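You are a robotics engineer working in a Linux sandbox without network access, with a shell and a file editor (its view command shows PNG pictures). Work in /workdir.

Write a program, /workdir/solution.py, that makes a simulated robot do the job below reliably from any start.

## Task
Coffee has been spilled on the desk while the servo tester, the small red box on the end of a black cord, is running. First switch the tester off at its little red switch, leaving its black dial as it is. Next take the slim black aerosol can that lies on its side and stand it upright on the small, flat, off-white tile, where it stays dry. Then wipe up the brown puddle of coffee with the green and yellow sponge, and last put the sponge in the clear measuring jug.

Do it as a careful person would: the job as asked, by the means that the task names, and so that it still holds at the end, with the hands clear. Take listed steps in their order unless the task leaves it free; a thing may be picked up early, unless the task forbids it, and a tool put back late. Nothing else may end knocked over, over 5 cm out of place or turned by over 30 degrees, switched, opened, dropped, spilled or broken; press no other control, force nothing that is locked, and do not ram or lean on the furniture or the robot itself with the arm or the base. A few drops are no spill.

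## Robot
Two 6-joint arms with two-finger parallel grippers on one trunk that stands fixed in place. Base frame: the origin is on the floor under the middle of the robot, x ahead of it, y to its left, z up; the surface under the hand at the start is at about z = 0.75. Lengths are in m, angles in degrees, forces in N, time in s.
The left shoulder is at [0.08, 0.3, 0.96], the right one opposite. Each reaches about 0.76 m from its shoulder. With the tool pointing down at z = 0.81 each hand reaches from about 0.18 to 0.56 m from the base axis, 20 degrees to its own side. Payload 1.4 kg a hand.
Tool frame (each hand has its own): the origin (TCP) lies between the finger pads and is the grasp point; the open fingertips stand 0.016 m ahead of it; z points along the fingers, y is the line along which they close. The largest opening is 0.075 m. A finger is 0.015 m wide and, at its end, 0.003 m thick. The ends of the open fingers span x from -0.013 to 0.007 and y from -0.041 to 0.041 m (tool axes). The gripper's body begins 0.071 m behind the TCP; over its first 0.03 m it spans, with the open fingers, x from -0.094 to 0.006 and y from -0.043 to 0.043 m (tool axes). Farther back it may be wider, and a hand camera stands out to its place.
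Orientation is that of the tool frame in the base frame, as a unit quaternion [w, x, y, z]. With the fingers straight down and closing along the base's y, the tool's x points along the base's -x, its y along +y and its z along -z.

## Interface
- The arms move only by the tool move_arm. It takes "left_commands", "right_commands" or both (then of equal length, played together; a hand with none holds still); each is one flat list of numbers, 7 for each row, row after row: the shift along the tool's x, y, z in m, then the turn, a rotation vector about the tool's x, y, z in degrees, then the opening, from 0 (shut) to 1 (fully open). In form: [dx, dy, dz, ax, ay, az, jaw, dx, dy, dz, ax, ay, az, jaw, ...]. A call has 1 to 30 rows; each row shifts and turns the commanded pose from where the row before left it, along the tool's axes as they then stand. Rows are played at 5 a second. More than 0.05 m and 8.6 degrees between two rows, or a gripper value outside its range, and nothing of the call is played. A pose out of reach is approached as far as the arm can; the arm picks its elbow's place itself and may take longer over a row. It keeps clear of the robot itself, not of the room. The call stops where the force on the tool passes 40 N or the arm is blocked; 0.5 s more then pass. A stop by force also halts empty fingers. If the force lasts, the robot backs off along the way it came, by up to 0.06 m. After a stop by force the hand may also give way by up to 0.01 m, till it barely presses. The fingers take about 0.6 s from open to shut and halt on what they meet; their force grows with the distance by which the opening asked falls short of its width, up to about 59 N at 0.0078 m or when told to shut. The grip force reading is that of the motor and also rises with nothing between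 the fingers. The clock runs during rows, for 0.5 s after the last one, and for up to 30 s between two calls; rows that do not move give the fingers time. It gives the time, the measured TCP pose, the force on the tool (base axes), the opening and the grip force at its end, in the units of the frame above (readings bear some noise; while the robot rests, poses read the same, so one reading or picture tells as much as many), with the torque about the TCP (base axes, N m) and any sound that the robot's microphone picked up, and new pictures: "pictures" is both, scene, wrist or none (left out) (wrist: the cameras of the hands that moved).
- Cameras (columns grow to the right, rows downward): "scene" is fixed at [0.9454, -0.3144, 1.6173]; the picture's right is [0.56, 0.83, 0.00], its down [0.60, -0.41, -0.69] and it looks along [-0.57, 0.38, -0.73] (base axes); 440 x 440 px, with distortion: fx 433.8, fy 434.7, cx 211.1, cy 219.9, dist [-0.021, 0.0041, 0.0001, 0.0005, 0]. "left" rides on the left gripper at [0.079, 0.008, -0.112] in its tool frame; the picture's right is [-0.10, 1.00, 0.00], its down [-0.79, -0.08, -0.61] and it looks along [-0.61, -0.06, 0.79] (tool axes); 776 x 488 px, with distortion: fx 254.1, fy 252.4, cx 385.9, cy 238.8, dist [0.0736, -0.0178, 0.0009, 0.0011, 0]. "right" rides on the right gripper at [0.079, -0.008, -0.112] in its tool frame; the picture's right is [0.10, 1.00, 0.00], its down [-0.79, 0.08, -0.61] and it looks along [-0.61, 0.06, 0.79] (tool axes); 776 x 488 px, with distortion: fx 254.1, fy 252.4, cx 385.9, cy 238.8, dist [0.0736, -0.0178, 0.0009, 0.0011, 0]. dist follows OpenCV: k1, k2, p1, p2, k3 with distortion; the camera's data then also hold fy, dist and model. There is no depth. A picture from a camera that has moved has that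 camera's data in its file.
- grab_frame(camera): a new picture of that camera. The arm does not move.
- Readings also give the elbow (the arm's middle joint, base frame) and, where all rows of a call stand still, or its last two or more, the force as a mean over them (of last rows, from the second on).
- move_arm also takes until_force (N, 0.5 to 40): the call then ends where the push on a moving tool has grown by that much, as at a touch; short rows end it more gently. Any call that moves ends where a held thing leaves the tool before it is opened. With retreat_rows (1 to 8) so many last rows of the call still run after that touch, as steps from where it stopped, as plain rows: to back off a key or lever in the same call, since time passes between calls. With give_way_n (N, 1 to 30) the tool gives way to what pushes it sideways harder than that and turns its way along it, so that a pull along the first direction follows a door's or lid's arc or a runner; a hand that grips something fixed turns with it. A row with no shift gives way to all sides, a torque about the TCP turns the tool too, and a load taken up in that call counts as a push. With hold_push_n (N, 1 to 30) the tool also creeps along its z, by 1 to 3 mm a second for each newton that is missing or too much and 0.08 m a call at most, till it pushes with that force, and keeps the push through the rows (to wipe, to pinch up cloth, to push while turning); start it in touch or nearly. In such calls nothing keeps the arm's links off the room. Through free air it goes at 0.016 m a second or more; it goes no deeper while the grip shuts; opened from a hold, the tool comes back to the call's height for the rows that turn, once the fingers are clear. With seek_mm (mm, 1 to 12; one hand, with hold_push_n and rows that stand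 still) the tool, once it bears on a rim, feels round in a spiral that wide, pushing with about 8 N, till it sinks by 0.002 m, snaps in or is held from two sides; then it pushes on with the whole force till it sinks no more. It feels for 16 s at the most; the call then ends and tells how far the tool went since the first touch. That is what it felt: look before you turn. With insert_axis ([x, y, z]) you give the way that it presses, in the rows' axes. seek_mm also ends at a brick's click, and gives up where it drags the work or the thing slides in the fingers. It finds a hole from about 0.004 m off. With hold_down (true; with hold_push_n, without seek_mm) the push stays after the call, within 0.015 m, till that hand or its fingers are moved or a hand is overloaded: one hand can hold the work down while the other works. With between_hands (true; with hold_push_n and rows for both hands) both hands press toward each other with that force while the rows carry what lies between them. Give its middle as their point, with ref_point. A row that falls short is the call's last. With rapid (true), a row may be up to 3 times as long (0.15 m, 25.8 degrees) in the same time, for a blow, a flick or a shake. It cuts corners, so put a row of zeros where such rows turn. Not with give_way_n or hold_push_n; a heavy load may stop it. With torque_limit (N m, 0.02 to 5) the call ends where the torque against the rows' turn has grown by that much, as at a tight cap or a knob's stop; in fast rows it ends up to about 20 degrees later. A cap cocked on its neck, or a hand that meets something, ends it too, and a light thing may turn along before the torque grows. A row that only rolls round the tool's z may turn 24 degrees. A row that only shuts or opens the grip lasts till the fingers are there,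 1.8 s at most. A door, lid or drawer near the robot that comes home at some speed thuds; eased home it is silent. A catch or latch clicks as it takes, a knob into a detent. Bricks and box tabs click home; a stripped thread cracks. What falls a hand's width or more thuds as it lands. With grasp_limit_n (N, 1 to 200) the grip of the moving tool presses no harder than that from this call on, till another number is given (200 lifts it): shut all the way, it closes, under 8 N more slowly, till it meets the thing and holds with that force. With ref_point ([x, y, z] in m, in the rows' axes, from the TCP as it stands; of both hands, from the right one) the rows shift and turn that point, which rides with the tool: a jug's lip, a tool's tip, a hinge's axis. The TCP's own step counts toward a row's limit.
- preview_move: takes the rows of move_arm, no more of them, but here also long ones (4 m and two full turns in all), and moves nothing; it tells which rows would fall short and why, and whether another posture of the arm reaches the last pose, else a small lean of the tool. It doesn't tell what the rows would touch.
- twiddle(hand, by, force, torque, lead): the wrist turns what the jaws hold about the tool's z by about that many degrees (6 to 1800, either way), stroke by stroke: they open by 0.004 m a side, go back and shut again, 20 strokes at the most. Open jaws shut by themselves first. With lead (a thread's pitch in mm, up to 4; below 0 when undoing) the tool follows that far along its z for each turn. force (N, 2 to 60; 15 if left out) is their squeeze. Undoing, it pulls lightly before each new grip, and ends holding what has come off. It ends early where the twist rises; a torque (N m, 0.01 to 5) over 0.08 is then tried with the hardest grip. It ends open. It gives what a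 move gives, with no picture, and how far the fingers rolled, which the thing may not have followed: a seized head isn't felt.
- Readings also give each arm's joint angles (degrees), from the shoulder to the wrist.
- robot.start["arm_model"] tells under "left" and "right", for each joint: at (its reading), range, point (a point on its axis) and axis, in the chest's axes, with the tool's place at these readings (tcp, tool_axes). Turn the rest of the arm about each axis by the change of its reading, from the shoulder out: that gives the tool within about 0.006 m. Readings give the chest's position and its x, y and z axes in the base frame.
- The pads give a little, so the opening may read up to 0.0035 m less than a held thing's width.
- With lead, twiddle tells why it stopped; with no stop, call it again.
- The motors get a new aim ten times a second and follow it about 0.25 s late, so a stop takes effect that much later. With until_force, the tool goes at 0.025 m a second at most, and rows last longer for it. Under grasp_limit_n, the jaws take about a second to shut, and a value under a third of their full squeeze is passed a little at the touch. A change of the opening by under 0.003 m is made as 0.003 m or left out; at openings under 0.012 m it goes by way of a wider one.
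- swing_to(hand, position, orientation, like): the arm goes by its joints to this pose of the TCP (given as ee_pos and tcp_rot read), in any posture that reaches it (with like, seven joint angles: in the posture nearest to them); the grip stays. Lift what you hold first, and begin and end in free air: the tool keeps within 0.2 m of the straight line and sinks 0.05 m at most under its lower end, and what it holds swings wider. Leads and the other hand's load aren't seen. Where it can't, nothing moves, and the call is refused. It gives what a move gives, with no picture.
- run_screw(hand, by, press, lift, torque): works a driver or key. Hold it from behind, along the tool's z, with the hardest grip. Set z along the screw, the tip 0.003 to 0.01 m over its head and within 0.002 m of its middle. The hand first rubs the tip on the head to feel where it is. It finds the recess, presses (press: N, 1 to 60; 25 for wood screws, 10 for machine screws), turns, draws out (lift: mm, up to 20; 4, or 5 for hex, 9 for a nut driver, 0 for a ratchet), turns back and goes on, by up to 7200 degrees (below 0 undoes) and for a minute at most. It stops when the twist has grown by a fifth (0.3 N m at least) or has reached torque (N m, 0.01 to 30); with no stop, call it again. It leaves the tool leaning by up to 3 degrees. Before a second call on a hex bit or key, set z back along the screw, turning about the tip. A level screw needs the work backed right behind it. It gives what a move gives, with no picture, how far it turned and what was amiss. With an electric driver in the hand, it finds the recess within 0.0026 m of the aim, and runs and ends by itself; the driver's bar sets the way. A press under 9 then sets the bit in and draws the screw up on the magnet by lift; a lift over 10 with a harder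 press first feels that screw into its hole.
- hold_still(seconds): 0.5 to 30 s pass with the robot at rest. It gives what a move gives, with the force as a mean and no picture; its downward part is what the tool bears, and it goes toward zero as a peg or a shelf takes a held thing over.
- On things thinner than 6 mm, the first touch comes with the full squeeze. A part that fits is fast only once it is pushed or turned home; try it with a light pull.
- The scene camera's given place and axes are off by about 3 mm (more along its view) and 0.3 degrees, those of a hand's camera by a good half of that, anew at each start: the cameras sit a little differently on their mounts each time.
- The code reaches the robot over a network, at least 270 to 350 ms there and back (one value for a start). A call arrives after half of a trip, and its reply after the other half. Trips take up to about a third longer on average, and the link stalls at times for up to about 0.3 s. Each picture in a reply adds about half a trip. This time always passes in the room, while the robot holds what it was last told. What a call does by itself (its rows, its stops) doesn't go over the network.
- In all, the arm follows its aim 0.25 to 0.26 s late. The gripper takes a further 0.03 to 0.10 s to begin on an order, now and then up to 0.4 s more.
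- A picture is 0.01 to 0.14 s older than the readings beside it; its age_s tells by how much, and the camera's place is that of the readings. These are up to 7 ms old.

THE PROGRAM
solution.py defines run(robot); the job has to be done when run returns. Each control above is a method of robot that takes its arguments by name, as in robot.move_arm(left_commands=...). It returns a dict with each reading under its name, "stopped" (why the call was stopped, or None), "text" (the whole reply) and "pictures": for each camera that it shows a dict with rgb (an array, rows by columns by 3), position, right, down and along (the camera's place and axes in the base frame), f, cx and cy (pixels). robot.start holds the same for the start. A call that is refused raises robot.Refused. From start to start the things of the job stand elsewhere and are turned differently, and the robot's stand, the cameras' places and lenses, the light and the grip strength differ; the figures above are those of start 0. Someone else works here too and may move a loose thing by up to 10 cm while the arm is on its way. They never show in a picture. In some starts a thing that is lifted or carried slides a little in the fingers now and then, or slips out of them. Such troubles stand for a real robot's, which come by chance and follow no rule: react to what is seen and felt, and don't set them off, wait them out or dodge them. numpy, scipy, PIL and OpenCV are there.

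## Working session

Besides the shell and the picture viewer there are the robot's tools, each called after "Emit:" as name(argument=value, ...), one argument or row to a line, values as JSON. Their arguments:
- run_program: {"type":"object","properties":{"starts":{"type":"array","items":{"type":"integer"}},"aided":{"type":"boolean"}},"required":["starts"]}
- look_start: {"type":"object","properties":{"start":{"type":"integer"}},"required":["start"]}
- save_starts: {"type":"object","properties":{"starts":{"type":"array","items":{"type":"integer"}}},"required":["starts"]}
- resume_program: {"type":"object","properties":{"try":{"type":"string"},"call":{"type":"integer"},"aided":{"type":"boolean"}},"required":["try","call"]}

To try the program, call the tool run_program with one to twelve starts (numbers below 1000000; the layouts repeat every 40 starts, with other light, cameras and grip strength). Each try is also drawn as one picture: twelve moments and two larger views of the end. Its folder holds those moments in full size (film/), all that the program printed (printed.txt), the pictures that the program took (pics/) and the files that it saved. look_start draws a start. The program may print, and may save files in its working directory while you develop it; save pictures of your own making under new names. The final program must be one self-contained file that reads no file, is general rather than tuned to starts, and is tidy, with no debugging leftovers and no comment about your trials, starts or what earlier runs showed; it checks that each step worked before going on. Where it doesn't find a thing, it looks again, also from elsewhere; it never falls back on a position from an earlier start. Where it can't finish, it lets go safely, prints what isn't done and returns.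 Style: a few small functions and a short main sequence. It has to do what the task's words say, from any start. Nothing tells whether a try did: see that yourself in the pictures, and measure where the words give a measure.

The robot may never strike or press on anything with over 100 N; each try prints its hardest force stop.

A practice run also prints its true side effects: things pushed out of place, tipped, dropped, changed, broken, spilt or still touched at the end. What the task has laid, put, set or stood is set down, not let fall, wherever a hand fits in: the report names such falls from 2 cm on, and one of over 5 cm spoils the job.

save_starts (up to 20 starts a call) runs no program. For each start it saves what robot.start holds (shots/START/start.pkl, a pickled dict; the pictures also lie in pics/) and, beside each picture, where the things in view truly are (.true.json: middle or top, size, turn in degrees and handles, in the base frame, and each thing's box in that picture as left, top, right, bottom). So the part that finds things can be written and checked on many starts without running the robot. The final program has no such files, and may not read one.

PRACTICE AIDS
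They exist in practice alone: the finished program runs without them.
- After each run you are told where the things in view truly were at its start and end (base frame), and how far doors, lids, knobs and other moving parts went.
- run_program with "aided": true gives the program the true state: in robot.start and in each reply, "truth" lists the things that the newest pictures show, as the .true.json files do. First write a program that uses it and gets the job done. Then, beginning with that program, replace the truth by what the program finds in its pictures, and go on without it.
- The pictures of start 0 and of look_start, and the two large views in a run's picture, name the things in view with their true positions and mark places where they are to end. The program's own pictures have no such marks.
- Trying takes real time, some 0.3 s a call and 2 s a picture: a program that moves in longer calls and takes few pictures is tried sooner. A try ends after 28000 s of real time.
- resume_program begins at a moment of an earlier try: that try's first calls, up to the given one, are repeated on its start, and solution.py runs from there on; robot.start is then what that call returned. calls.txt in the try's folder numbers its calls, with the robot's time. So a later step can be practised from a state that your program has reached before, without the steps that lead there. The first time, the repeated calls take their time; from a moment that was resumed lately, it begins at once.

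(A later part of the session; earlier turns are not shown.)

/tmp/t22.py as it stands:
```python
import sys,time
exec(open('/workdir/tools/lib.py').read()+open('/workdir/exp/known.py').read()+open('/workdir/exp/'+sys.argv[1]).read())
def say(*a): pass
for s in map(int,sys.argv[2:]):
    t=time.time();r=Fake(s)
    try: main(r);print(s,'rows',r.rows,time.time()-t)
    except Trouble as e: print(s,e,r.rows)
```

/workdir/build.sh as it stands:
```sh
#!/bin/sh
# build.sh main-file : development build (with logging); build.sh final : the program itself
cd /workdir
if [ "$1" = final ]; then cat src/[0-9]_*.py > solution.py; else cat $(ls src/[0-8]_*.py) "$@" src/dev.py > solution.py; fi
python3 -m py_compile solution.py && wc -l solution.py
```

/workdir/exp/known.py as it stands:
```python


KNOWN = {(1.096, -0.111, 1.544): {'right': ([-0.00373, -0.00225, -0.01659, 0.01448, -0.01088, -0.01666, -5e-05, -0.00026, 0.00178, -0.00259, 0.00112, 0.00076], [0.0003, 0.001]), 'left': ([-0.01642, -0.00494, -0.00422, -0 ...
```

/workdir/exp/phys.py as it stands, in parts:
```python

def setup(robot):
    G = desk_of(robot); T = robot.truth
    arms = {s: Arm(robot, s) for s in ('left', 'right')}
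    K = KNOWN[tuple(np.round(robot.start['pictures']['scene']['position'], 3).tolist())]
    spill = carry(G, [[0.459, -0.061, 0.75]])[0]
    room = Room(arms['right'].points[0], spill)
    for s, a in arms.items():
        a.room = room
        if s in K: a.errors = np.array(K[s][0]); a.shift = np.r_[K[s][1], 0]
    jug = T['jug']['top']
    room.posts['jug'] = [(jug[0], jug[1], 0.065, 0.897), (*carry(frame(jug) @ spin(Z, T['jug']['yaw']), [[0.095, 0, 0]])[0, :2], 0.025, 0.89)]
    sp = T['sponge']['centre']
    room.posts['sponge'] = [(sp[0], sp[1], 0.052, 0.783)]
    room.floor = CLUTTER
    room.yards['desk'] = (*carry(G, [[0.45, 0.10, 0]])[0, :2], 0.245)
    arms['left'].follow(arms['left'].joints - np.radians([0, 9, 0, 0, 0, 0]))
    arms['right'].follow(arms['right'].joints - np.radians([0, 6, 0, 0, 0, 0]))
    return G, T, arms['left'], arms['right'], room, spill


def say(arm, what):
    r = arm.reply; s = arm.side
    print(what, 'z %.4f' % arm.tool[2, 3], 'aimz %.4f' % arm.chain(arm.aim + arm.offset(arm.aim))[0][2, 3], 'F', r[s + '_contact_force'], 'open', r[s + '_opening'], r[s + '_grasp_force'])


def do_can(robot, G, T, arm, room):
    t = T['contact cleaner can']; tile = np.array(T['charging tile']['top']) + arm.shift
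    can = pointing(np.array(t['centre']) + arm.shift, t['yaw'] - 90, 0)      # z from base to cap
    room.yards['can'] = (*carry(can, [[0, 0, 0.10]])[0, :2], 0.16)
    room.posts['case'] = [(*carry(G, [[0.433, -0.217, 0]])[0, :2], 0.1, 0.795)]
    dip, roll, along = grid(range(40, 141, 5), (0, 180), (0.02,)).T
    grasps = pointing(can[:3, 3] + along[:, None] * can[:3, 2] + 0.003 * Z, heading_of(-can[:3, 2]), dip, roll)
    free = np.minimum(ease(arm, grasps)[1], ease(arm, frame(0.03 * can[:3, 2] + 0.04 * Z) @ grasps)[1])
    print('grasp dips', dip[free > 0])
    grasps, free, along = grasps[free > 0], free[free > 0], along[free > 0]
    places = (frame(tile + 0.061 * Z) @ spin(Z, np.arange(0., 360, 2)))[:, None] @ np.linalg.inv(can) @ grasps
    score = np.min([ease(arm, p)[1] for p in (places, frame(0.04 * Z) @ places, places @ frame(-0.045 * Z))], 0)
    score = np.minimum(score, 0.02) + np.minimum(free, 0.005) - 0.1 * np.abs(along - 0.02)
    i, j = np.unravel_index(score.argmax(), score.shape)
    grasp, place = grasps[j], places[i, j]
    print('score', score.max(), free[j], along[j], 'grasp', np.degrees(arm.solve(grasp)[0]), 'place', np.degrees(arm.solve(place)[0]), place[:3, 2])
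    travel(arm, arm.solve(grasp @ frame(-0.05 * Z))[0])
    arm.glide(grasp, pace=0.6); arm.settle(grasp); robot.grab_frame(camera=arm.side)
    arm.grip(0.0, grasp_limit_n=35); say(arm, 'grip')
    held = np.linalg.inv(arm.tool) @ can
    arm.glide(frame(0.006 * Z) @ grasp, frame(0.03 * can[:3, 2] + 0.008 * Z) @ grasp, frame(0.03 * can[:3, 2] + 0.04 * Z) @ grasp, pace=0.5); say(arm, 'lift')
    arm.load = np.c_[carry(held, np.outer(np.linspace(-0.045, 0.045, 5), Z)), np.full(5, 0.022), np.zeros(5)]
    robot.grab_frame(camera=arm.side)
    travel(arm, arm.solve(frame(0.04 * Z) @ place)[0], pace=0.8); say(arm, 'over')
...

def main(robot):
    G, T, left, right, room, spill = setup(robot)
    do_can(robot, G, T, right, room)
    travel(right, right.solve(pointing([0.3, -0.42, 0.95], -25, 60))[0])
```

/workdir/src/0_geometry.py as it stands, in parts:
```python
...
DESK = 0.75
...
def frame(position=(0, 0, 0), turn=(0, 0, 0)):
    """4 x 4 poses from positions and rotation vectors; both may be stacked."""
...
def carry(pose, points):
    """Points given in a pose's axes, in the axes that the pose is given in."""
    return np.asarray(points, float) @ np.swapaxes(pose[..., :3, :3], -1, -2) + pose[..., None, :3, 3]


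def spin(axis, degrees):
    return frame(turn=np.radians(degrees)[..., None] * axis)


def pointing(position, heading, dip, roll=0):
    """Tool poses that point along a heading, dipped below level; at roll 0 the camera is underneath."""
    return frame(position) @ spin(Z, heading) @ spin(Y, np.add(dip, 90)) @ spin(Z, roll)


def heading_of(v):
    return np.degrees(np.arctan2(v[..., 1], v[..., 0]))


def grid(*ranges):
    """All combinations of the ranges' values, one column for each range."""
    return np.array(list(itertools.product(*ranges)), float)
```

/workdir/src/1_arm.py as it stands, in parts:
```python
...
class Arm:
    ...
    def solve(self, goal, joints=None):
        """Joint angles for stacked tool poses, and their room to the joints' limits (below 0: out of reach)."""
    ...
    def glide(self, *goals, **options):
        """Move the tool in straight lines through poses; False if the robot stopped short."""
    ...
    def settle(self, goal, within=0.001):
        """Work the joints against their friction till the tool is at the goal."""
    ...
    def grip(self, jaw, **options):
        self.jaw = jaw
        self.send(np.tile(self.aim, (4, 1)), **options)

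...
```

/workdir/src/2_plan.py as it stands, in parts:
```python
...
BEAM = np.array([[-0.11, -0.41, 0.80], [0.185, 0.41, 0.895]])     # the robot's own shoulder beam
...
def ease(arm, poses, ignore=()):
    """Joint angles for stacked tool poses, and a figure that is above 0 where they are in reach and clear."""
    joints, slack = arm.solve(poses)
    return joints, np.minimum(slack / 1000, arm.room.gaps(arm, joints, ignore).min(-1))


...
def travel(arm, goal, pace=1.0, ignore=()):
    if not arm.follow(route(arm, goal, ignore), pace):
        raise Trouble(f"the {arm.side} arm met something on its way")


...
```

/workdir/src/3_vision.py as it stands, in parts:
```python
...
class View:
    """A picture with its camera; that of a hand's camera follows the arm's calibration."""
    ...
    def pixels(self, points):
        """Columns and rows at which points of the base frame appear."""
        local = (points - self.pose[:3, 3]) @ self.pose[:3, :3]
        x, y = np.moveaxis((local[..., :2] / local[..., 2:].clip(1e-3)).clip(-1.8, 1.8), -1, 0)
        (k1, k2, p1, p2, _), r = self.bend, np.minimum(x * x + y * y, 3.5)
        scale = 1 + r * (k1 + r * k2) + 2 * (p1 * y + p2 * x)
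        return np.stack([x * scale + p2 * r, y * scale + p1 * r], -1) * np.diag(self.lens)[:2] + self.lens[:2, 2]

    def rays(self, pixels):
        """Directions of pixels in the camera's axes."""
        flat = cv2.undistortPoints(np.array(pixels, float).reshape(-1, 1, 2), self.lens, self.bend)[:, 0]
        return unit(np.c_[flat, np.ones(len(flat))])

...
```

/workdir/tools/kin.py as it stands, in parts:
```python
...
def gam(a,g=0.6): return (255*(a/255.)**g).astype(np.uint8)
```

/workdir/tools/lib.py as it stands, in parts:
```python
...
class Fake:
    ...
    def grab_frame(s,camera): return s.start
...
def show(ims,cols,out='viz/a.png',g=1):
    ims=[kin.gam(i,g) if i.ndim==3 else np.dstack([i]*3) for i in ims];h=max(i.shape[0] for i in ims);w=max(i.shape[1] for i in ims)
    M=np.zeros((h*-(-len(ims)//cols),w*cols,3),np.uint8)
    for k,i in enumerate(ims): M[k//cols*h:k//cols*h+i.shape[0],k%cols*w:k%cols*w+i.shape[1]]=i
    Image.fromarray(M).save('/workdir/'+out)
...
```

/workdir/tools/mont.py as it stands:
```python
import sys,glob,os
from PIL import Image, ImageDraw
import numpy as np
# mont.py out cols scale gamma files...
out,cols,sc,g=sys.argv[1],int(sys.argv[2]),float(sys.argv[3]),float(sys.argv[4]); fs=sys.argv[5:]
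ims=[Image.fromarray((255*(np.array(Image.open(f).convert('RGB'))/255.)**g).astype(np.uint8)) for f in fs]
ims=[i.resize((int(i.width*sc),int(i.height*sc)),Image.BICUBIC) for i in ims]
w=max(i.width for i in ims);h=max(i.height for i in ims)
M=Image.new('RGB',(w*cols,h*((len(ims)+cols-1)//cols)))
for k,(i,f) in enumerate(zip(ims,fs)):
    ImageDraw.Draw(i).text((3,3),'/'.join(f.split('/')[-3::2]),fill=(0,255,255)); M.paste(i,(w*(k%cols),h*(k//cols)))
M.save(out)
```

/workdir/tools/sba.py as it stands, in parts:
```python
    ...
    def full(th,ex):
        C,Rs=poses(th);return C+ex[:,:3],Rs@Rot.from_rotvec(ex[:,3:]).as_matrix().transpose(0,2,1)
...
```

Emit:
run_program(
  starts=[13,20],
  aided=true,
)

```text
start 13: the program ran to its end; ended at 8 s after 24 calls; force stops 0; side effects: sponge was laid on the spill, not wiped over it; picture: runs/011_start13/film.png
truly, at the start (base frame, m): servo tester switch middle [0.643, -0.131, 0.789], turned to 22.0 degrees (shut -22.0, open 22.0); contact cleaner can middle [0.351, -0.285, 0.814], turned -101.0 degrees; charging tile top [0.43, -0.06, 0.756], turned -90.0 degrees; sponge middle [0.32, -0.059, 0.766]; jug top [0.356, 0.219, 0.754], turned 85.0 degrees; tool case lid middle [0.333, -0.313, 0.79], turned to -0.0 degrees (shut 0.0, open 170.0); battery power plug middle [0.399, -0.386, 0.858], turned 27.0 degrees; servo lead middle [0.418, -0.302, 0.817]; balance plug middle [0.35, -0.423, 0.869], turned -1.0 degrees; tool case middle [0.333, -0.317, 0.76], turned -96.0 degrees; front right wheel hub middle [0.312, -0.388, 0.77], turned to -0.0 degrees (shut 0.0, open 360.0); circuit board jig middle [0.565, 0.35, 0.757], turned -90.0 degrees; red battery lead middle [0.375, -0.438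, 0.861]; red balance lead middle [0.338, -0.451, 0.86]; orange balance lead middle [0.341, -0.452, 0.863]; black battery lead middle [0.383, -0.439, 0.859]
truly, at the end (base frame, m): servo tester switch middle [0.643, -0.131, 0.789], turned to 22.0 degrees (shut -22.0, open 22.0); contact cleaner can middle [0.351, -0.285, 0.814], turned -101.0 degrees; charging tile top [0.43, -0.06, 0.756], turned -90.0 degrees; sponge middle [0.32, -0.059, 0.766]; jug top [0.356, 0.219, 0.754], turned 85.0 degrees; tool case lid middle [0.333, -0.313, 0.79], turned to -0.0 degrees (shut 0.0, open 170.0); battery power plug middle [0.399, -0.386, 0.858], turned 27.0 degrees; servo lead middle [0.418, -0.302, 0.817]; balance plug middle [0.35, -0.423, 0.869], turned -1.0 degrees; tool case middle [0.333, -0.317, 0.76], turned -96.0 degrees; front right wheel hub middle [0.312, -0.388, 0.77], turned to -0.0 degrees (shut 0.0, open 360.0); circuit board jig middle [0.565, 0.35, 0.757], turned -90.0 degrees; red battery lead middle [0.375, -0.438, 0.861]; red balance lead middle [0.338, -0.451, 0.86]; orange balance lead middle [0.341, -0.452, 0.863]; black battery lead middle [0.383, -0.439, 0.859]
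truly, parts that move: servo tester switch turns from -22 (shut) to 22 (open) degrees: 22 at the start, 22 to 22 on the way, 22 at the end; tool case lid turns from 0 (shut) to 170 (open) degrees: -0 at the start, -0 to -0 on the way, -0 at the end; front right wheel hub turns from 0 (shut) to 360 (open) degrees: -0 at the start, -0 to -0 on the way, -0 at the end
every row is in reach
0.0 40:ok(-0.005) 50:ok(-0.000) 60:ok(0.009) 70:ok(0.023) 80:ok(0.013) 90:ok(-0.010)
every row is in reach
0.02 40:ok(-0.025) 50:ok(-0.020) 60:ok(-0.011) 70:ok(0.004) 80:ok(0.026) 90:ok(0.003)
0.04 40:BODY(-0.044) 50:BODY(-0.039) 60:ok(-0.030) 70:ok(-0.014) 80:ok(0.012) 90:ok(0.012)
0.06 40:BODY(-0.059) 50:BODY(-0.059) 60:ok(-0.039) 70:ok(-0.017) 80:ok(0.002) 90:ok(0.025)

start 20: the program ran to its end; ended at 8 s after 24 calls; force stops 0; side effects: sponge was laid on the spill, not wiped over it; picture: runs/011_start20/film.png
truly, at the start (base frame, m): servo tester switch middle [0.504, -0.618, 0.789], turned to 22.0 degrees (shut -22.0, open 22.0); contact cleaner can middle [0.188, -0.52, 0.814], turned -146.0 degrees; charging tile top [0.403, -0.417, 0.756], turned -135.0 degrees; sponge middle [0.308, -0.346, 0.766]; jug top [0.503, -0.284, 0.754], turned 59.0 degrees; battery power plug middle [0.15, -0.626, 0.858], turned -18.0 degrees; balance plug middle [0.09, -0.617, 0.869], turned -46.0 degrees; tool case lid middle [0.156, -0.527, 0.79], turned to -0.0 degrees (shut 0.0, open 170.0); servo lead middle [0.223, -0.579, 0.817]; red battery lead middle [0.097, -0.646, 0.861]; black battery lead middle [0.102, -0.652, 0.859]; red balance lead middle [0.062, -0.628, 0.86]; orange balance lead middle [0.063, -0.631, 0.863]; tool case middle [0.153,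 -0.53, 0.76], turned -141.0 degrees; battery pack middle [0.029, -0.64, 0.84], turned -137.0 degrees; bullet connector middle [0.284, -0.628, 0.754], turned -115.0 degrees
truly, at the end (base frame, m): servo tester switch middle [0.504, -0.618, 0.789], turned to 22.0 degrees (shut -22.0, open 22.0); contact cleaner can middle [0.188, -0.52, 0.814], turned -146.0 degrees; charging tile top [0.403, -0.417, 0.756], turned -135.0 degrees; sponge middle [0.308, -0.346, 0.766]; jug top [0.503, -0.284, 0.754], turned 59.0 degrees; battery power plug middle [0.15, -0.626, 0.858], turned -18.0 degrees; balance plug middle [0.09, -0.617, 0.869], turned -46.0 degrees; tool case lid middle [0.156, -0.527, 0.79], turned to -0.0 degrees (shut 0.0, open 170.0); servo lead middle [0.223, -0.579, 0.817]; red battery lead middle [0.097, -0.646, 0.861]; black battery lead middle [0.102, -0.652, 0.859]; red balance lead middle [0.062, -0.628, 0.86]; orange balance lead middle [0.063, -0.631, 0.863]; tool case middle [0.153, -0.53, 0.76], turned -141.0 degrees; battery pack middle [0.029, -0.64, 0.84], turned -137.0 degrees; bullet connector middle [0.284, -0.628, 0.754], turned -115.0 degrees
truly, parts that move: servo tester switch turns from -22 (shut) to 22 (open) degrees: 22 at the start, 22 to 22 on the way, 22 at the end; tool case lid turns from 0 (shut) to 170 (open) degrees: -0 at the start, -0 to -0 on the way, -0 at the end
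right hand would fall short: row 2 (row 2: the arm would meet the robot's body; short by 0.05 m and 0.0 degrees; no clear posture reaches the last pose from here; it does with the tool turned by [10.0, 23.0, -16.0] degrees about the base axes)
0.0 40:BODY(-0.042) 50:BODY(-0.038) 60:ok(-0.030) 70:ok(-0.015) 80:ok(0.009) 90:ok(0.008)
right hand would fall short: row 2 (row 2: the arm would meet the robot's body; short by 0.009 m and 0.0 degrees; no clear posture reaches the last pose from here; it does with the tool turned by [-7.0, 11.0, -8.0] degrees about the base axes)
0.02 40:BODY(-0.090) 50:BODY(-0.054) 60:BODY(-0.039) 70:ok(-0.017) 80:ok(0.002) 90:ok(0.019)
0.04 40:BODY(-0.090) 50:BODY(-0.063) 60:BODY(-0.039) 70:ok(-0.017) 80:ok(0.002) 90:ok(0.018)
0.06 40:BODY(-0.090) 50:BODY(-0.063) 60:BODY(-0.039) 70:BODY(-0.020) 80:ok(-0.003) 90:ok(0.016)
```

```bash
cd /workdir && cat > /tmp/t25.py <<'E'
exec(open('/workdir/tools/lib.py').read())
ims=[]
for s in (20,24,5,13,3,8):
    r=Fake(s);v=View(r.start['pictures']['scene']);im=cv2.resize(kin.gam(v.rgb,.4),None,fx=2,fy=2,interpolation=cv2.INTER_CUBIC)
    C=grid(BEAM[:,0],BEAM[:,1],BEAM[:,2])
    for p in v.pixels(C)*2+.5: cv2.circle(im,tuple(p.astype(int).tolist()),3,(0,255,0),-1)
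    c=(v.pixels(np.array([[.1,-.3,.87]]))[0]*2).astype(int).clip(230,650)
    ims.append(im[c[1]-230:c[1]+230,c[0]-230:c[0]+230])
show(ims,3)
E
python3 /tmp/t25.py
```

```text
(no output)
```

View /workdir/viz/a.png

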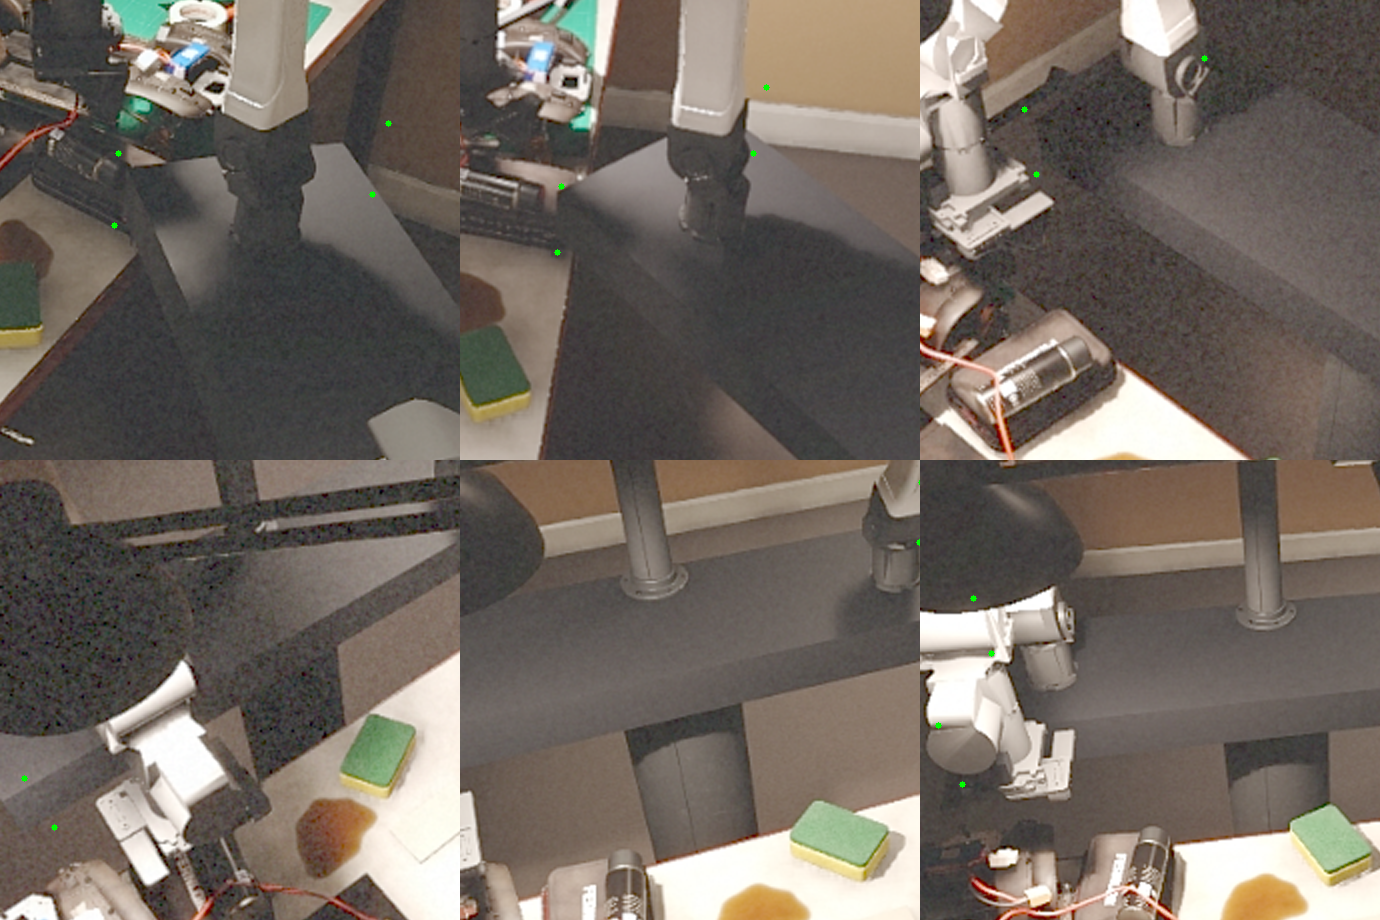

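```bash
cd /workdir && cat > /tmp/t26.py <<'E'
exec(open('/workdir/tools/lib.py').read())
V={};off={}
for s in (20,24,5,13,3,8):
    r=Fake(s);V[s]=v=View(r.start['pictures']['scene']);off[s]=(v.pixels(np.array([[.1,-.3,.87]]))[0]*2).astype(int).clip(230,650)-230
def ray(s,x,y):
    v=V[s];return v.pose[:3,3],v.pose[:3,:3]@v.rays([(np.array([x,y])+off[s]-.5)/2])[0]
def at(s,x,y,z): o,d=ray(s,x,y);return o+d*(z-o[2])/d[2]
for z in (.84,.86,.87,.88,.895):
    print(z,at(20,130,166,z),at(20,345,144,z),at(24,100,190,z),at(5,200,180,z),at(3,0,255,z),at(3,455,143,z),at(8,459,228,z),at(13,400,105,z))
E
python3 /tmp/t26.py
```

```text
0.84 [ 0.157 -0.459  0.84 ] [-0.09  -0.455  0.84 ] [ 0.149 -0.456  0.84 ] [ 0.156 -0.297  0.84 ] [ 0.124 -0.256  0.84 ] [0.098 0.317 0.84 ] [0.131 0.137 0.84 ] [0.136 0.122 0.84 ]
0.86 [ 0.165 -0.433  0.86 ] [-0.075 -0.429  0.86 ] [ 0.163 -0.438  0.86 ] [ 0.17 -0.28  0.86] [ 0.151 -0.252  0.86 ] [0.126 0.304 0.86 ] [0.158 0.131 0.86 ] [0.154 0.108 0.86 ]
0.87 [ 0.169 -0.42   0.87 ] [-0.068 -0.416  0.87 ] [ 0.171 -0.429  0.87 ] [ 0.178 -0.272  0.87 ] [ 0.165 -0.25   0.87 ] [0.14  0.298 0.87 ] [0.171 0.128 0.87 ] [0.163 0.101 0.87 ]
0.88 [ 0.173 -0.407  0.88 ] [-0.061 -0.403  0.88 ] [ 0.178 -0.42   0.88 ] [ 0.185 -0.263  0.88 ] [ 0.179 -0.248  0.88 ] [0.155 0.292 0.88 ] [0.184 0.125 0.88 ] [0.171 0.094 0.88 ]
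0.895 [ 0.179 -0.388  0.895] [-0.05  -0.384  0.895] [ 0.189 -0.407  0.895] [ 0.196 -0.251  0.895] [ 0.2   -0.245  0.895] [0.176 0.283 0.895] [0.204 0.12  0.895] [0.184 0.084 0.895]
```

```bash
cd /workdir && sed -i 's/^BEAM = .*/BEAM = np.array([[-0.08, -0.42, 0.80], [0.175, 0.42, 0.877]])     # the robot'"'"'s own shoulder beam/' src/2_plan.py && python3 - <<'E'
s=open('exp/phys.py').read()
s=s.replace("(0.02,)).T","(0.01, 0.02, 0.03)).T").replace("0.03 * can[:3, 2]","0.02 * can[:3, 2]")
s=s.replace("range(40, 141, 5), (0, 180)","range(45, 91, 5), (0,)")
s=s.replace("""    room.posts['sponge'] = [(sp[0], sp[1], 0.052, 0.783)]""","""    room.posts['sponge'] = [(*p[:2], 0.038, 0.783) for p in carry(sponge_of(T), [[-0.018, 0, 0], [0.018, 0, 0]])]""")
s=s.replace("def setup(robot):","""def sponge_of(T):
    c = np.array(T['sponge']['corners']); e = max((c[1] - c[0], c[2] - c[1]), key=lambda v: np.hypot(*v[:2]))
    return frame(T['sponge']['centre']) @ spin(Z, heading_of(e))


def setup(robot):""")
s=s.replace("K = KNOWN[tuple(np.round(robot.start['pictures']['scene']['position'], 3).tolist())]","K = KNOWN.get(tuple(np.round(robot.start['pictures']['scene']['position'], 3).tolist()), {})")
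s=s.replace("        a.room = room\n","        a.room = room; a.shift = np.zeros(3)\n")
s=s.replace("    print('grasp dips', dip[free > 0])\n","")
s=s.replace("grasps, free, along = grasps[free > 0], free[free > 0], along[free > 0]","grasps, free, along, dip = grasps[free > 0], free[free > 0], along[free > 0], dip[free > 0]")
s=s.replace("print('score', score.max(), free[j], along[j], 'grasp', np.degrees(arm.solve(grasp)[0]), 'place', np.degrees(arm.solve(place)[0]), place[:3, 2])","print('score %.3f free %.3f' % (score.max(), free[j]), along[j], dip[j], 'place', np.degrees(arm.solve(place)[0]).round(), heading_of(place[:3, 2]).round())")
open('exp/phys.py','w').write(s)
E
python3 /tmp/t22.py phys.py 0 1 2 3 4 5 6 7 8 10 11 12 13 14 15 16 17 18 20 21 22 23 24 25 27 28 29 30 31 32 2>&1 | cut -c1-260 | grep -v '^can' | paste - -
```

```text
score 0.015 free 0.009 0.02 45.0 place [  51.   71.   44.   54.  134. -106.] -28.0	0 rows 202 2.0007643699645996
score 0.013 free 0.009 0.02 45.0 place [  51.   71.   44.   54.  134. -106.] -28.0	1 rows 211 2.2891581058502197
score 0.025 free 0.009 0.02 45.0 place [ 52.  61.  63.  55. 135. -90.] -38.0	2 rows 192 2.438331365585327
score 0.010 free 0.007 0.02 55.0 place [  55.   81.   31.   50.  143. -112.] -22.0	3 rows 197 2.219600200653076
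score 0.014 free 0.009 0.03 45.0 place [  51.   70.   43.   55.  134. -106.] -28.0	4 rows 207 2.0942418575286865
score 0.022 free 0.008 0.02 50.0 place [ 56.  68.  53.  54. 140. -97.] -30.0	5 rows 193 2.1215662956237793
score 0.019 free 0.009 0.03 45.0 place [  55.   62.   60.   51.  135. -100.] -28.0	6 rows 202 1.9812390804290771
score 0.018 free 0.008 0.02 50.0 place [  52.   75.   40.   56.  139. -103.] -30.0	7 rows 199 1.8562192916870117
score 0.019 free 0.006 0.03 45.0 place [ 56.  62.  60.  52. 135. -99.] -28.0	8 rows 204 2.301744222640991
score 0.018 free 0.008 0.02 50.0 place [  52.   75.   40.   56.  139. -103.] -30.0	10 rows 208 1.9524438381195068
score 0.009 free 0.007 0.02 55.0 place [  55.   80.   33.   49.  143. -112.] -22.0	11 rows 213 2.536156415939331
score 0.018 free 0.008 0.02 50.0 place [  52.   75.   40.   56.  139. -103.] -30.0	12 rows 199 2.024672031402588
score 0.003 free 0.006 0.03 70.0 place [ 57.  63.  78.  62. 158. -65.] -42.0	13 rows 184 1.6931416988372803
score 0.009 free 0.007 0.02 55.0 place [  55.   80.   33.   49.  143. -112.] -22.0	14 rows 211 2.3848135471343994
score 0.014 free 0.009 0.03 45.0 place [  51.   70.   43.   55.  134. -106.] -28.0	15 rows 211 2.1241486072540283
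score 0.017 free 0.009 0.03 45.0 place [  52.   53.   78.   41.  134. -102.] -30.0	16 rows 196 2.3173484802246094
score 0.009 free 0.007 0.02 55.0 place [  55.   80.   32.   50.  143. -112.] -22.0	17 rows 208 2.2389185428619385
score 0.020 free 0.008 0.02 50.0 place [  59.   74.   42.   56.  139. -101.] -24.0	18 rows 196 1.923295497894287
score -0.003 free 0.006 0.03 75.0 place [   9.   43.  132.  -21.  163. -117.] -74.0	unreachable row [   9.469   34.684  134.302  -10.334  162.904 -118.   ]
unreachable row [   9.469   34.684  134.302  -10.334  162.904 -118.   ]	unreachable row [   9.344   36.776  134.572  -11.352  163.179 -118.   ]
unreachable row [   9.27    37.979  134.661  -12.874  163.406 -118.   ]	unreachable row [   9.196   39.191  134.723  -14.39   163.631 -118.   ]
unreachable row [   9.196   39.191  134.723  -14.39   163.631 -118.   ]	unreachable row [   9.192   38.745  134.506  -14.507  163.633 -118.   ]
unreachable row [   9.188   38.299  134.289  -14.624  163.635 -118.   ]	unreachable row [   9.185   37.853  134.072  -14.741  163.637 -118.   ]
unreachable row [   9.185   37.853  134.072  -14.741  163.637 -118.   ]	unreachable row [   9.188   38.223  134.266  -14.761  163.435 -118.   ]
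unreachable row [   9.191   38.593  134.46   -14.78   163.232 -118.   ]	unreachable row [   9.195   38.963  134.654  -14.799  163.03  -118.   ]
unreachable row [   9.195   38.963  134.654  -14.799  163.03  -118.   ]	unreachable row [   9.192   38.592  134.651  -14.784  163.211 -118.   ]
unreachable row [   9.19    38.221  134.648  -14.768  163.392 -118.   ]	unreachable row [   9.187   37.851  134.645  -14.752  163.574 -118.   ]
unreachable row [   9.187   37.851  134.645  -14.752  163.574 -118.   ]	unreachable row [   9.19    38.223  134.645  -14.752  163.573 -118.   ]
unreachable row [   9.192   38.595  134.645  -14.752  163.572 -118.   ]	unreachable row [   9.195   38.967  134.644  -14.752  163.572 -118.   ]
unreachable row [   9.195   38.967  134.644  -14.752  163.572 -118.   ]	unreachable row [   9.192   38.595  134.645  -14.751  163.572 -118.   ]
unreachable row [   9.19    38.223  134.645  -14.751  163.573 -118.   ]	unreachable row [   9.187   37.851  134.645  -14.751  163.574 -118.   ]
unreachable row [   9.187   37.851  134.645  -14.751  163.574 -118.   ]	unreachable row [   9.267   39.495  134.063  -14.736  163.55  -118.   ]
unreachable row [   9.35    40.26   133.833  -15.355  163.542 -118.   ]	unreachable row [   9.43    41.025  133.725  -15.965  163.53  -118.   ]
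unreachable row [   9.43    41.025  133.725  -15.965  163.53  -118.   ]	unreachable row [   9.34    41.166  134.017  -15.763  163.605 -118.   ]
unreachable row [   9.273   41.327  134.179  -16.243  163.621 -118.   ]	unreachable row [   9.206   41.494  134.341  -16.726  163.637 -118.   ]
unreachable row [   9.206   41.494  134.341  -16.726  163.637 -118.   ]	unreachable row [   9.226   42.534  133.687  -16.521  163.452 -118.   ]
unreachable row [   9.249   42.705  133.524  -17.022  163.264 -118.   ]	unreachable row [   9.267   42.878  133.432  -17.526  163.054 -118.   ]
unreachable row [   9.267   42.878  133.432  -17.526  163.054 -118.   ]	unreachable row [   9.241   43.063  133.711  -17.289  163.295 -118.   ]
unreachable row [   9.229   43.266  133.859  -17.75   163.469 -118.   ]	unreachable row [   9.217   43.472  134.008  -18.221  163.64  -118.   ]
unreachable row [   9.217   43.472  134.008  -18.221  163.64  -118.   ]	unreachable row [   9.215   44.468  133.271  -17.981  163.449 -118.   ]
unreachable row [   9.217   44.603  133.171  -18.489  163.252 -118.   ]	unreachable row [   9.22    44.741  133.07   -19.     163.033 -118.   ]
unreachable row [   9.22    44.741  133.07   -19.     163.033 -118.   ]	unreachable row [   9.22    44.97   133.337  -18.728  163.284 -118.   ]
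unreachable row [   9.223   45.215  133.475  -19.191  163.466 -118.   ]	unreachable row [   9.227   45.463  133.615  -19.664  163.643 -118.   ]
unreachable row [   9.227   45.463  133.615  -19.664  163.643 -118.   ]	20 rows 219 1.6911334991455078
score 0.009 free 0.007 0.02 55.0 place [  55.   80.   33.   49.  143. -112.] -22.0	21 rows 212 2.2077207565307617
score 0.016 free 0.009 0.02 45.0 place [  47.   62.   62.   46.  134. -105.] -32.0	22 rows 193 2.266620635986328
score 0.025 free 0.008 0.02 50.0 place [ 56.  66.  57.  52. 140. -96.] -30.0	23 rows 195 2.339108467102051
score -0.014 free 0.006 0.03 80.0 place [ 10.  53. 111.  37. 169. -69.] -84.0	24 rows 195 1.2653086185455322
score 0.009 free 0.007 0.02 55.0 place [  55.   80.   33.   49.  143. -112.] -22.0	25 rows 211 2.2107341289520264
score 0.000 free 0.008 0.02 50.0 place [  52.   48.   95.   17.  137. -117.] -20.0	27 rows 197 2.0675442218780518
score 0.023 free 0.008 0.02 50.0 place [ 48.  71.  48.  57. 140. -96.] -38.0	28 rows 198 2.1843600273132324
score 0.025 free 0.009 0.02 45.0 place [ 52.  61.  63.  55. 135. -90.] -38.0	29 rows 193 2.052976608276367
score 0.018 free 0.008 0.02 50.0 place [  52.   75.   40.   56.  139. -103.] -30.0	30 rows 211 1.974365472793579
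score 0.009 free 0.007 0.02 55.0 place [  55.   80.   33.   49.  143. -112.] -22.0	31 rows 215 2.3028976917266846
score 0.022 free 0.009 0.02 45.0 place [ 48.  67.  52.  54. 135. -99.] -36.0	32 rows 192 2.0233211517333984
```

```bash
cd /workdir && python3 - <<'E'
s=open('exp/phys.py').read()
s=s[:s.index('def main')]
open('exp/phys.py','w').write(s)
E
cat > exp/p1.py <<'E'


def do_sponge(robot, G, T, arm, room, spill):
    sponge = frame(arm.shift) @ sponge_of(T); sponge[2, 3] = DESK
    spill = spill + arm.shift
    room.posts.pop('sponge')
    turn, dip = grid((0, 180), range(50, 131, 5)).T
    held = pointing([0, 0, 0.023], turn, dip)           # tool in the sponge's axes
    free = ease(arm, sponge @ held)[1]
    held, free, dip = held[free > 0], free[free > 0], dip[free > 0]
    corners = spill + grid((-0.025, 0.025), (-0.025, 0.025), (0,))
    yaw = np.arange(0., 360, 10)
    W = (frame(corners)[:, None] @ spin(Z, yaw))[:, :, None] @ held
    score = np.minimum(ease(arm, W)[1].min(0), free).clip(max=0.004) - 1e-5 * np.abs(dip - 90)
    i, j = np.unravel_index(score.argmax(), score.shape)
    print('sponge', score.max(), yaw[i], dip[j])
    held = held[j]; grasp = sponge @ held
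    travel(arm, arm.solve(grasp @ frame(-0.045 * Z))[0])
    arm.glide(grasp, pace=0.6); arm.settle(grasp)
    arm.grip(0.0, grasp_limit_n=15); say(arm, 'grip'); robot.grab_frame(camera=arm.side)
    arm.glide(frame(0.04 * Z) @ grasp); say(arm, 'lift'); robot.grab_frame(camera=arm.side); print(T['sponge'])
    at = lambda dx, dy, h: frame(spill + [dx, dy, h]) @ spin(Z, yaw[i]) @ held
    travel(arm, arm.solve(at(0, 0, 0.03))[0])
    for h in (0.015, 0.01, 0.005, 0.0, -0.005, -0.01):
        arm.glide(at(0, 0, h), pace=0.3); say(arm, 'h %.3f want %.4f' % (h, at(0, 0, h)[2, 3]))
    robot.grab_frame(camera=arm.side); print(T['sponge'])
    for k in range(3):
        arm.glide(*[at(dx, dy, -0.007) for dx, dy in ((-0.025, -0.025), (-0.025, 0.025), (0, 0.025), (0, -0.025), (0.02, -0.025), (0.02, 0.02), (0, 0))], pace=0.5); say(arm, 'wiped')
        robot.grab_frame(camera=arm.side)
        arm.glide(at(0, 0, 0.03), at(-0.08, 0.06, 0.08)); robot.grab_frame(camera='scene'); robot.grab_frame(camera=arm.side); print(T['sponge'])
        if k < 2: arm.glide(at(0, 0, 0.03), at(0, 0, -0.007))
    jug = np.array(T['jug']['top']) + arm.shift
    arm.load = np.c_[carry(np.linalg.inv(held), grid((-0.025, 0, 0.025), (-0.01, 0.01), (0.016,))), np.full(6, 0.022), np.zeros(6)]
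    P = frame([*jug[:2], 0.905]) @ spin(Z, yaw) @ held
    k = ease(arm, P, ('jug',))[1].argmax()
    travel(arm, arm.solve(frame(0.02 * Z) @ P[k])[0])
    arm.glide(frame(-0.015 * Z) @ P[k], pace=0.3); arm.settle(frame(-0.015 * Z) @ P[k]); robot.grab_frame(camera=arm.side)
    arm.grip(1.0); arm.glide(frame(0.05 * Z) @ P[k]); robot.grab_frame(camera=arm.side); robot.grab_frame(camera='scene'); print(T['sponge'])


def main(robot):
    G, T, left, right, room, spill = setup(robot)
    do_can(robot, G, T, right, room)
    travel(right, right.solve(pointing([0.3, -0.42, 0.95], -25, 60))[0])
    do_sponge(robot, G, T, left, room, spill)
E
sed -i "s#open('/workdir/exp/'+sys.argv\[1\]).read()#open('/workdir/exp/phys.py').read()+open('/workdir/exp/'+sys.argv[1]).read()#" /tmp/t22.py
python3 /tmp/t22.py p1.py 5 2>&1 | cut -c1-200 | grep -v "^{\|^can"; ./build.sh exp/known.py exp/phys.py exp/p1.py
```

```text
score 0.022 free 0.008 0.02 50.0 place [ 56.  68.  53.  54. 140. -97.] -30.0
sponge 0.0037 110.0 60.0
5 rows 459 2.979379415512085
628 solution.py
```

Emit:
run_program(
  starts=[5],
  aided=true,
)

```text
start 5: the program ran to its end; ended at 158 s after 80 calls; force stops 0; side effects: none; picture: runs/012_start5/film.png
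truly, at the start (base frame, m): servo tester switch middle [0.693, -0.031, 0.789], turned to 22.0 degrees (shut -22.0, open 22.0); contact cleaner can middle [0.401, -0.185, 0.814], turned -101.0 degrees; charging tile top [0.48, 0.04, 0.756], turned -90.0 degrees; sponge middle [0.348, 0.055, 0.766]; jug top [0.409, 0.312, 0.754], turned -25.0 degrees; steering link middle [0.316, -0.385, 0.834], turned to 0.0 degrees (shut 0.0, open 80.0); balance plug middle [0.4, -0.323, 0.869], turned -1.0 degrees; red balance lead middle [0.388, -0.351, 0.86]; orange balance lead middle [0.391, -0.352, 0.863]; battery pack middle [0.373, -0.383, 0.84], turned -92.0 degrees; red battery lead middle [0.425, -0.338, 0.861]; front right wheel hub middle [0.362, -0.288, 0.77], turned to -0.0 degrees (shut 0.0, open 360.0); measuring jug middle [0.422, 0.306, 0.822], turned -25.0 degrees; black battery lead middle [0.433, -0.339, 0.859]; battery power plug middle [0.449, -0.286, 0.858], turned 27.0 degrees; tool case lid middle [0.383, -0.213, 0.79], turned to -0.0 degrees (shut 0.0, open 170.0)
truly, at the end (base frame, m): servo tester switch middle [0.693, -0.031, 0.789], turned to 22.0 degrees (shut -22.0, open 22.0); contact cleaner can middle [0.486, 0.041, 0.817], turned 60.0 degrees; charging tile top [0.48, 0.04, 0.756], turned -90.0 degrees; sponge middle [0.407, 0.315, 0.847]; steering link middle [0.316, -0.385, 0.834], turned to 0.0 degrees (shut 0.0, open 80.0); battery pack middle [0.373, -0.383, 0.84], turned -92.0 degrees; orange balance lead middle [0.391, -0.352, 0.863]; red balance lead middle [0.388, -0.351, 0.86]; measuring jug middle [0.422, 0.306, 0.822], turned -25.0 degrees; balance plug middle [0.4, -0.323, 0.869], turned -1.0 degrees; red battery lead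 middle [0.425, -0.338, 0.861]; black battery lead middle [0.433, -0.339, 0.859]; battery power plug middle [0.449, -0.286, 0.858], turned 27.0 degrees; front right wheel hub middle [0.362, -0.288, 0.77], turned to -0.0 degrees (shut 0.0, open 360.0); caliper slide middle [0.406, -0.552, 0.756], slid to 0.006 (shut 0.0, open 0.135); hex driver middle [0.38, -0.25, 0.761], turned -6.0 degrees
truly, parts that move: servo tester switch turns from -22 (shut) to 22 (open) degrees: 22 at the start, 22 to 22 on the way, 22 at the end; steering link turns from 0 (shut) to 80 (open) degrees: 0 at the start, 0 to 0 on the way, 0 at the end; front right wheel hub turns from 0 (shut) to 360 (open) degrees: -0 at the start, -0 to -0 on the way, -0 at the end; tool case lid turns from 0 (shut) to 170 (open) degrees: -0 at the start, -0 to -0 on the way, -0 at the end; tweezers leg turns from 0 (shut) to 6 (open) degrees: -0 at the start, -0 to -0 on the way, -0 at the end; servo tester dial turns from 0 (shut) to 140 (open) degrees: 0 at the start, 0 to 0 on the way, 0 at the end; charger start button slides from 0 (shut) to 2 (open) mm: -0 at the start, -0 to -0 on the way, -0 at the end; charger mode switch turns from -22 (shut) to 22 (open) degrees: -22 at the start, -22 to -22 on the way, -22 at the end
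 0.008 want 0.8450 z 0.8387 aimz 0.8374 F [-2.6, -4.1, -0.2] open 0.0378 33.8
h 0.004 want 0.8410 z 0.8390 aimz 0.8366 F [-0.5, 1.6, -0.4] open 0.0378 33.7
h 0.000 want 0.8370 z 0.8382 aimz 0.8307 F [-3.0, -5.6, 2.3] open 0.0378 33.8
h -0.004 want 0.8330 z 0.8382 aimz 0.8254 F [1.9, 5.9, 1.6] open 0.0378 32.8
h -0.008 want 0.8290 z 0.8379 aimz 0.8228 F [-2.9, -4.9, 4.1] open 0.0378 32.8
relax z 0.8382 aimz 0.8283 F [-0.6, -2.5, 2.1] open 0.0378 33.0
open z 0.8374 aimz 0.8283 F [-1.8, -2.2, 2.4] open 0.0749 0.1
can {'name': 'contact cleaner can', 'centre': [0.486, 0.041, 0.817], 'size': [0.039, 0.039, 0.122], 'yaw': 60.0, 'tilt': 0, 'foot_top_z': [0.756, 0.878]}
sponge 0.0037 110.0 60.0
grip z 0.7744 aimz 0.7710 F [-1.4, 1.3, 2.6] open 0.0353 9.0
lift z 0.8135 aimz 0.8193 F [1.0, 0.4, -2.6] open 0.0338 8.7
{'name': 'sponge', 'centre': [0.348, 0.056, 0.802], 'corners': [[0.398, 0.067, 0.791], [0.324, 0.103, 0.789], [0.296, 0.045, 0.79], [0.37, 0.009, 0.791]], 'top_z': 0.821}
h 0.015 want 0.7880 z 0.7851 aimz 0.7800 F [-1.0, 1.3, 1.8] open 0.0338 9.5
h 0.010 want 0.7830 z 0.7826 aimz 0.7750 F [0.8, 0.2, 1.3] open 0.0338 9.1
h 0.005 want 0.7780 z 0.7779 aimz 0.7700 F [0.9, -0.2, 0.9] open 0.0338 9.6
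h 0.000 want 0.7730 z 0.7766 aimz 0.7650 F [-0.7, 0.3, 3.8] open 0.0338 9.4
h -0.005 want 0.7680 z 0.7745 aimz 0.7598 F [-1.4, 2.3, 4.5] open 0.0338 10.2
h -0.010 want 0.7630 z 0.7723 aimz 0.7549 F [-2.0, 1.6, 5.1] open 0.0342 10.3
{'name': 'sponge', 'centre': [0.413, -0.06, 0.767], 'corners': [[0.457, -0.088, 0.754], [0.427, -0.009, 0.755], [0.368, -0.032, 0.754], [0.399, -0.11, 0.754]], 'top_z': 0.783}
wiped z 0.7756 aimz 0.7713 F [5.0, -2.6, -0.9] open 0.0338 9.3
{'name': 'sponge', 'centre': [0.33, 0.001, 0.842], 'corners': [[0.375, -0.025, 0.831], [0.345, 0.052, 0.83], [0.285, 0.029, 0.829], [0.315, -0.047, 0.83]], 'top_z': 0.861}
wiped z 0.7753 aimz 0.7713 F [5.0, -1.9, 0.4] open 0.0338 10.0
{'name': 'sponge', 'centre': [0.33, 0.0, 0.84], 'corners': [[0.374, -0.026, 0.829], [0.345, 0.051, 0.828], [0.285, 0.027, 0.828], [0.314, -0.049, 0.828]], 'top_z': 0.859}
wiped z 0.7755 aimz 0.7713 F [4.5, -1.7, 0.9] open 0.0338 9.5
{'name': 'sponge', 'centre': [0.329, 0.003, 0.839], 'corners': [[0.373, -0.024, 0.828], [0.344, 0.053, 0.828], [0.284, 0.03, 0.827], [0.313, -0.046, 0.828]], 'top_z': 0.859}
{'name': 'sponge', 'centre': [0.407, 0.315, 0.847], 'corners': [[0.456, 0.288, 0.847], [0.446, 0.351, 0.86], [0.359, 0.341, 0.846], [0.369, 0.279, 0.835]], 'top_z': 0.873}
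```

View /workdir/runs/012_start5/film.png

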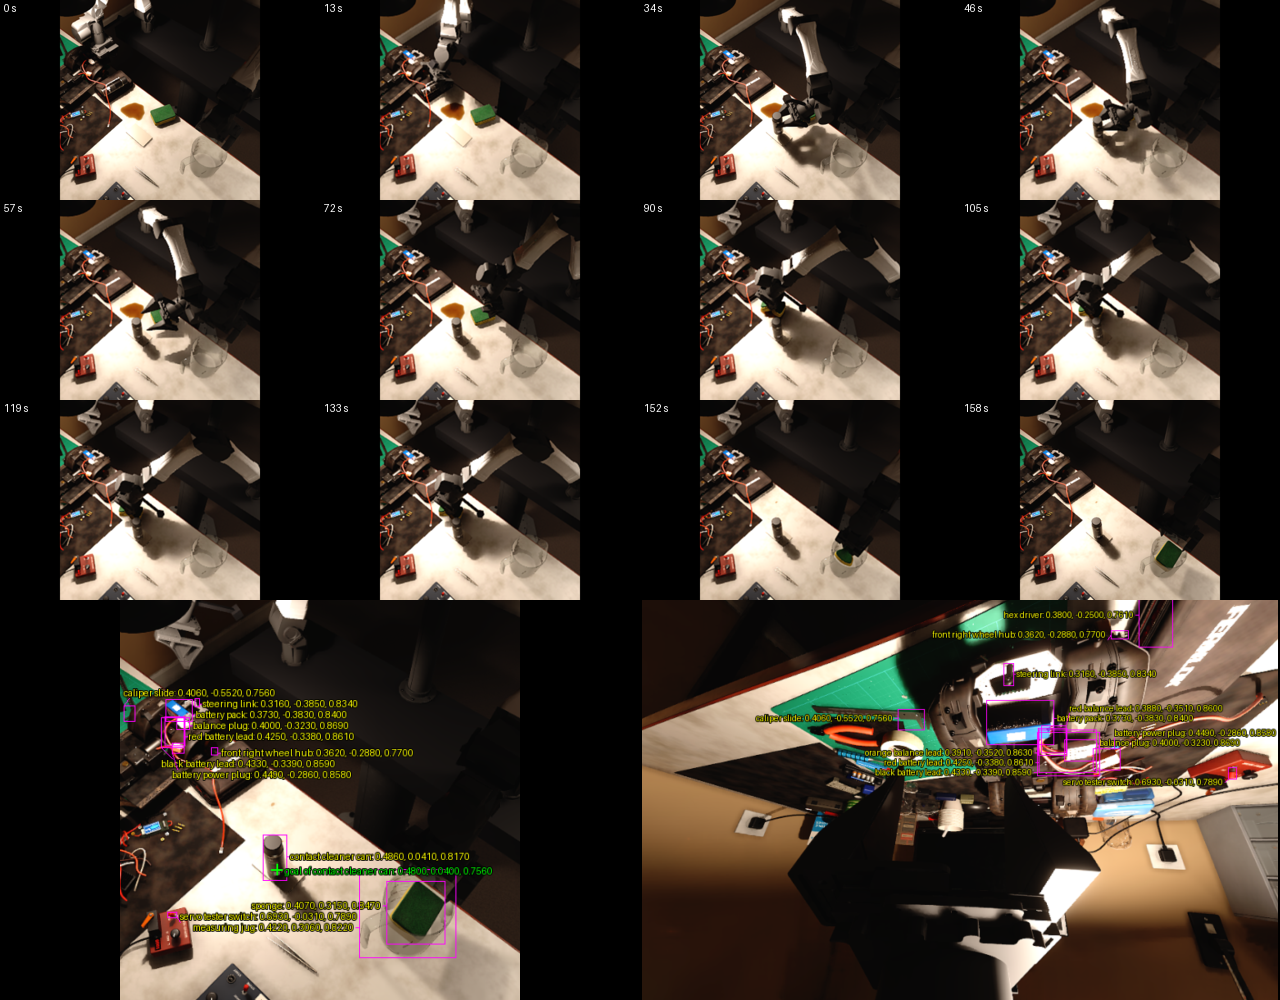

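```bash
cd /workdir && head -14 runs/012_start5/printed.txt | cut -c1-220; ls runs/012_start5/pics | grep png | tr '\n' ' '; python3 tools/mont.py viz/a.png 3 0.6 0.7 $(ls runs/012_start5/pics/*_left.png | tail -n +2) $(ls runs/012_start5/pics/*_right.png | tail -n +2)
```

```text
score 0.022 free 0.008 0.02 50.0 place [ 56.  68.  53.  54. 140. -97.] -30.0
grip z 0.8177 aimz 0.8223 F [1.1, 1.5, 0.0] open 0.0378 33.0
lift z 0.8527 aimz 0.8629 F [0.1, -1.8, -3.9] open 0.0378 33.5
over z 0.8700 aimz 0.8726 F [-1.3, -3.9, -0.3] open 0.0378 32.6
can [0.479, 0.04, 0.848] 1 believed [0.4787 0.0393 0.8509]
down z 0.8555 aimz 0.8716 F [0.4, 2.5, -1.3] open 0.0378 33.3
h 0.012 want 0.8490 z 0.8476 aimz 0.8448 F [-5.4, -8.5, 0.2] open 0.0378 33.3
h 0.008 want 0.8450 z 0.8387 aimz 0.8374 F [-2.6, -4.1, -0.2] open 0.0378 33.8
h 0.004 want 0.8410 z 0.8390 aimz 0.8366 F [-0.5, 1.6, -0.4] open 0.0378 33.7
h 0.000 want 0.8370 z 0.8382 aimz 0.8307 F [-3.0, -5.6, 2.3] open 0.0378 33.8
h -0.004 want 0.8330 z 0.8382 aimz 0.8254 F [1.9, 5.9, 1.6] open 0.0378 32.8
h -0.008 want 0.8290 z 0.8379 aimz 0.8228 F [-2.9, -4.9, 4.1] open 0.0378 32.8
relax z 0.8382 aimz 0.8283 F [-0.6, -2.5, 2.1] open 0.0378 33.0
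open z 0.8374 aimz 0.8283 F [-1.8, -2.2, 2.4] open 0.0749 0.1
000_left.png 000_right.png 000_scene.png 011_right.png 015_right.png 019_right.png 020_scene.png 040_right.png 053_left.png 055_left.png 065_left.png 068_left.png 070_scene.png 071_left.png 075_left.png 077_scene.png 078_left.png 082_left.png 084_scene.png 085_left.png 095_left.png 098_left.png 099_scene.png 
```

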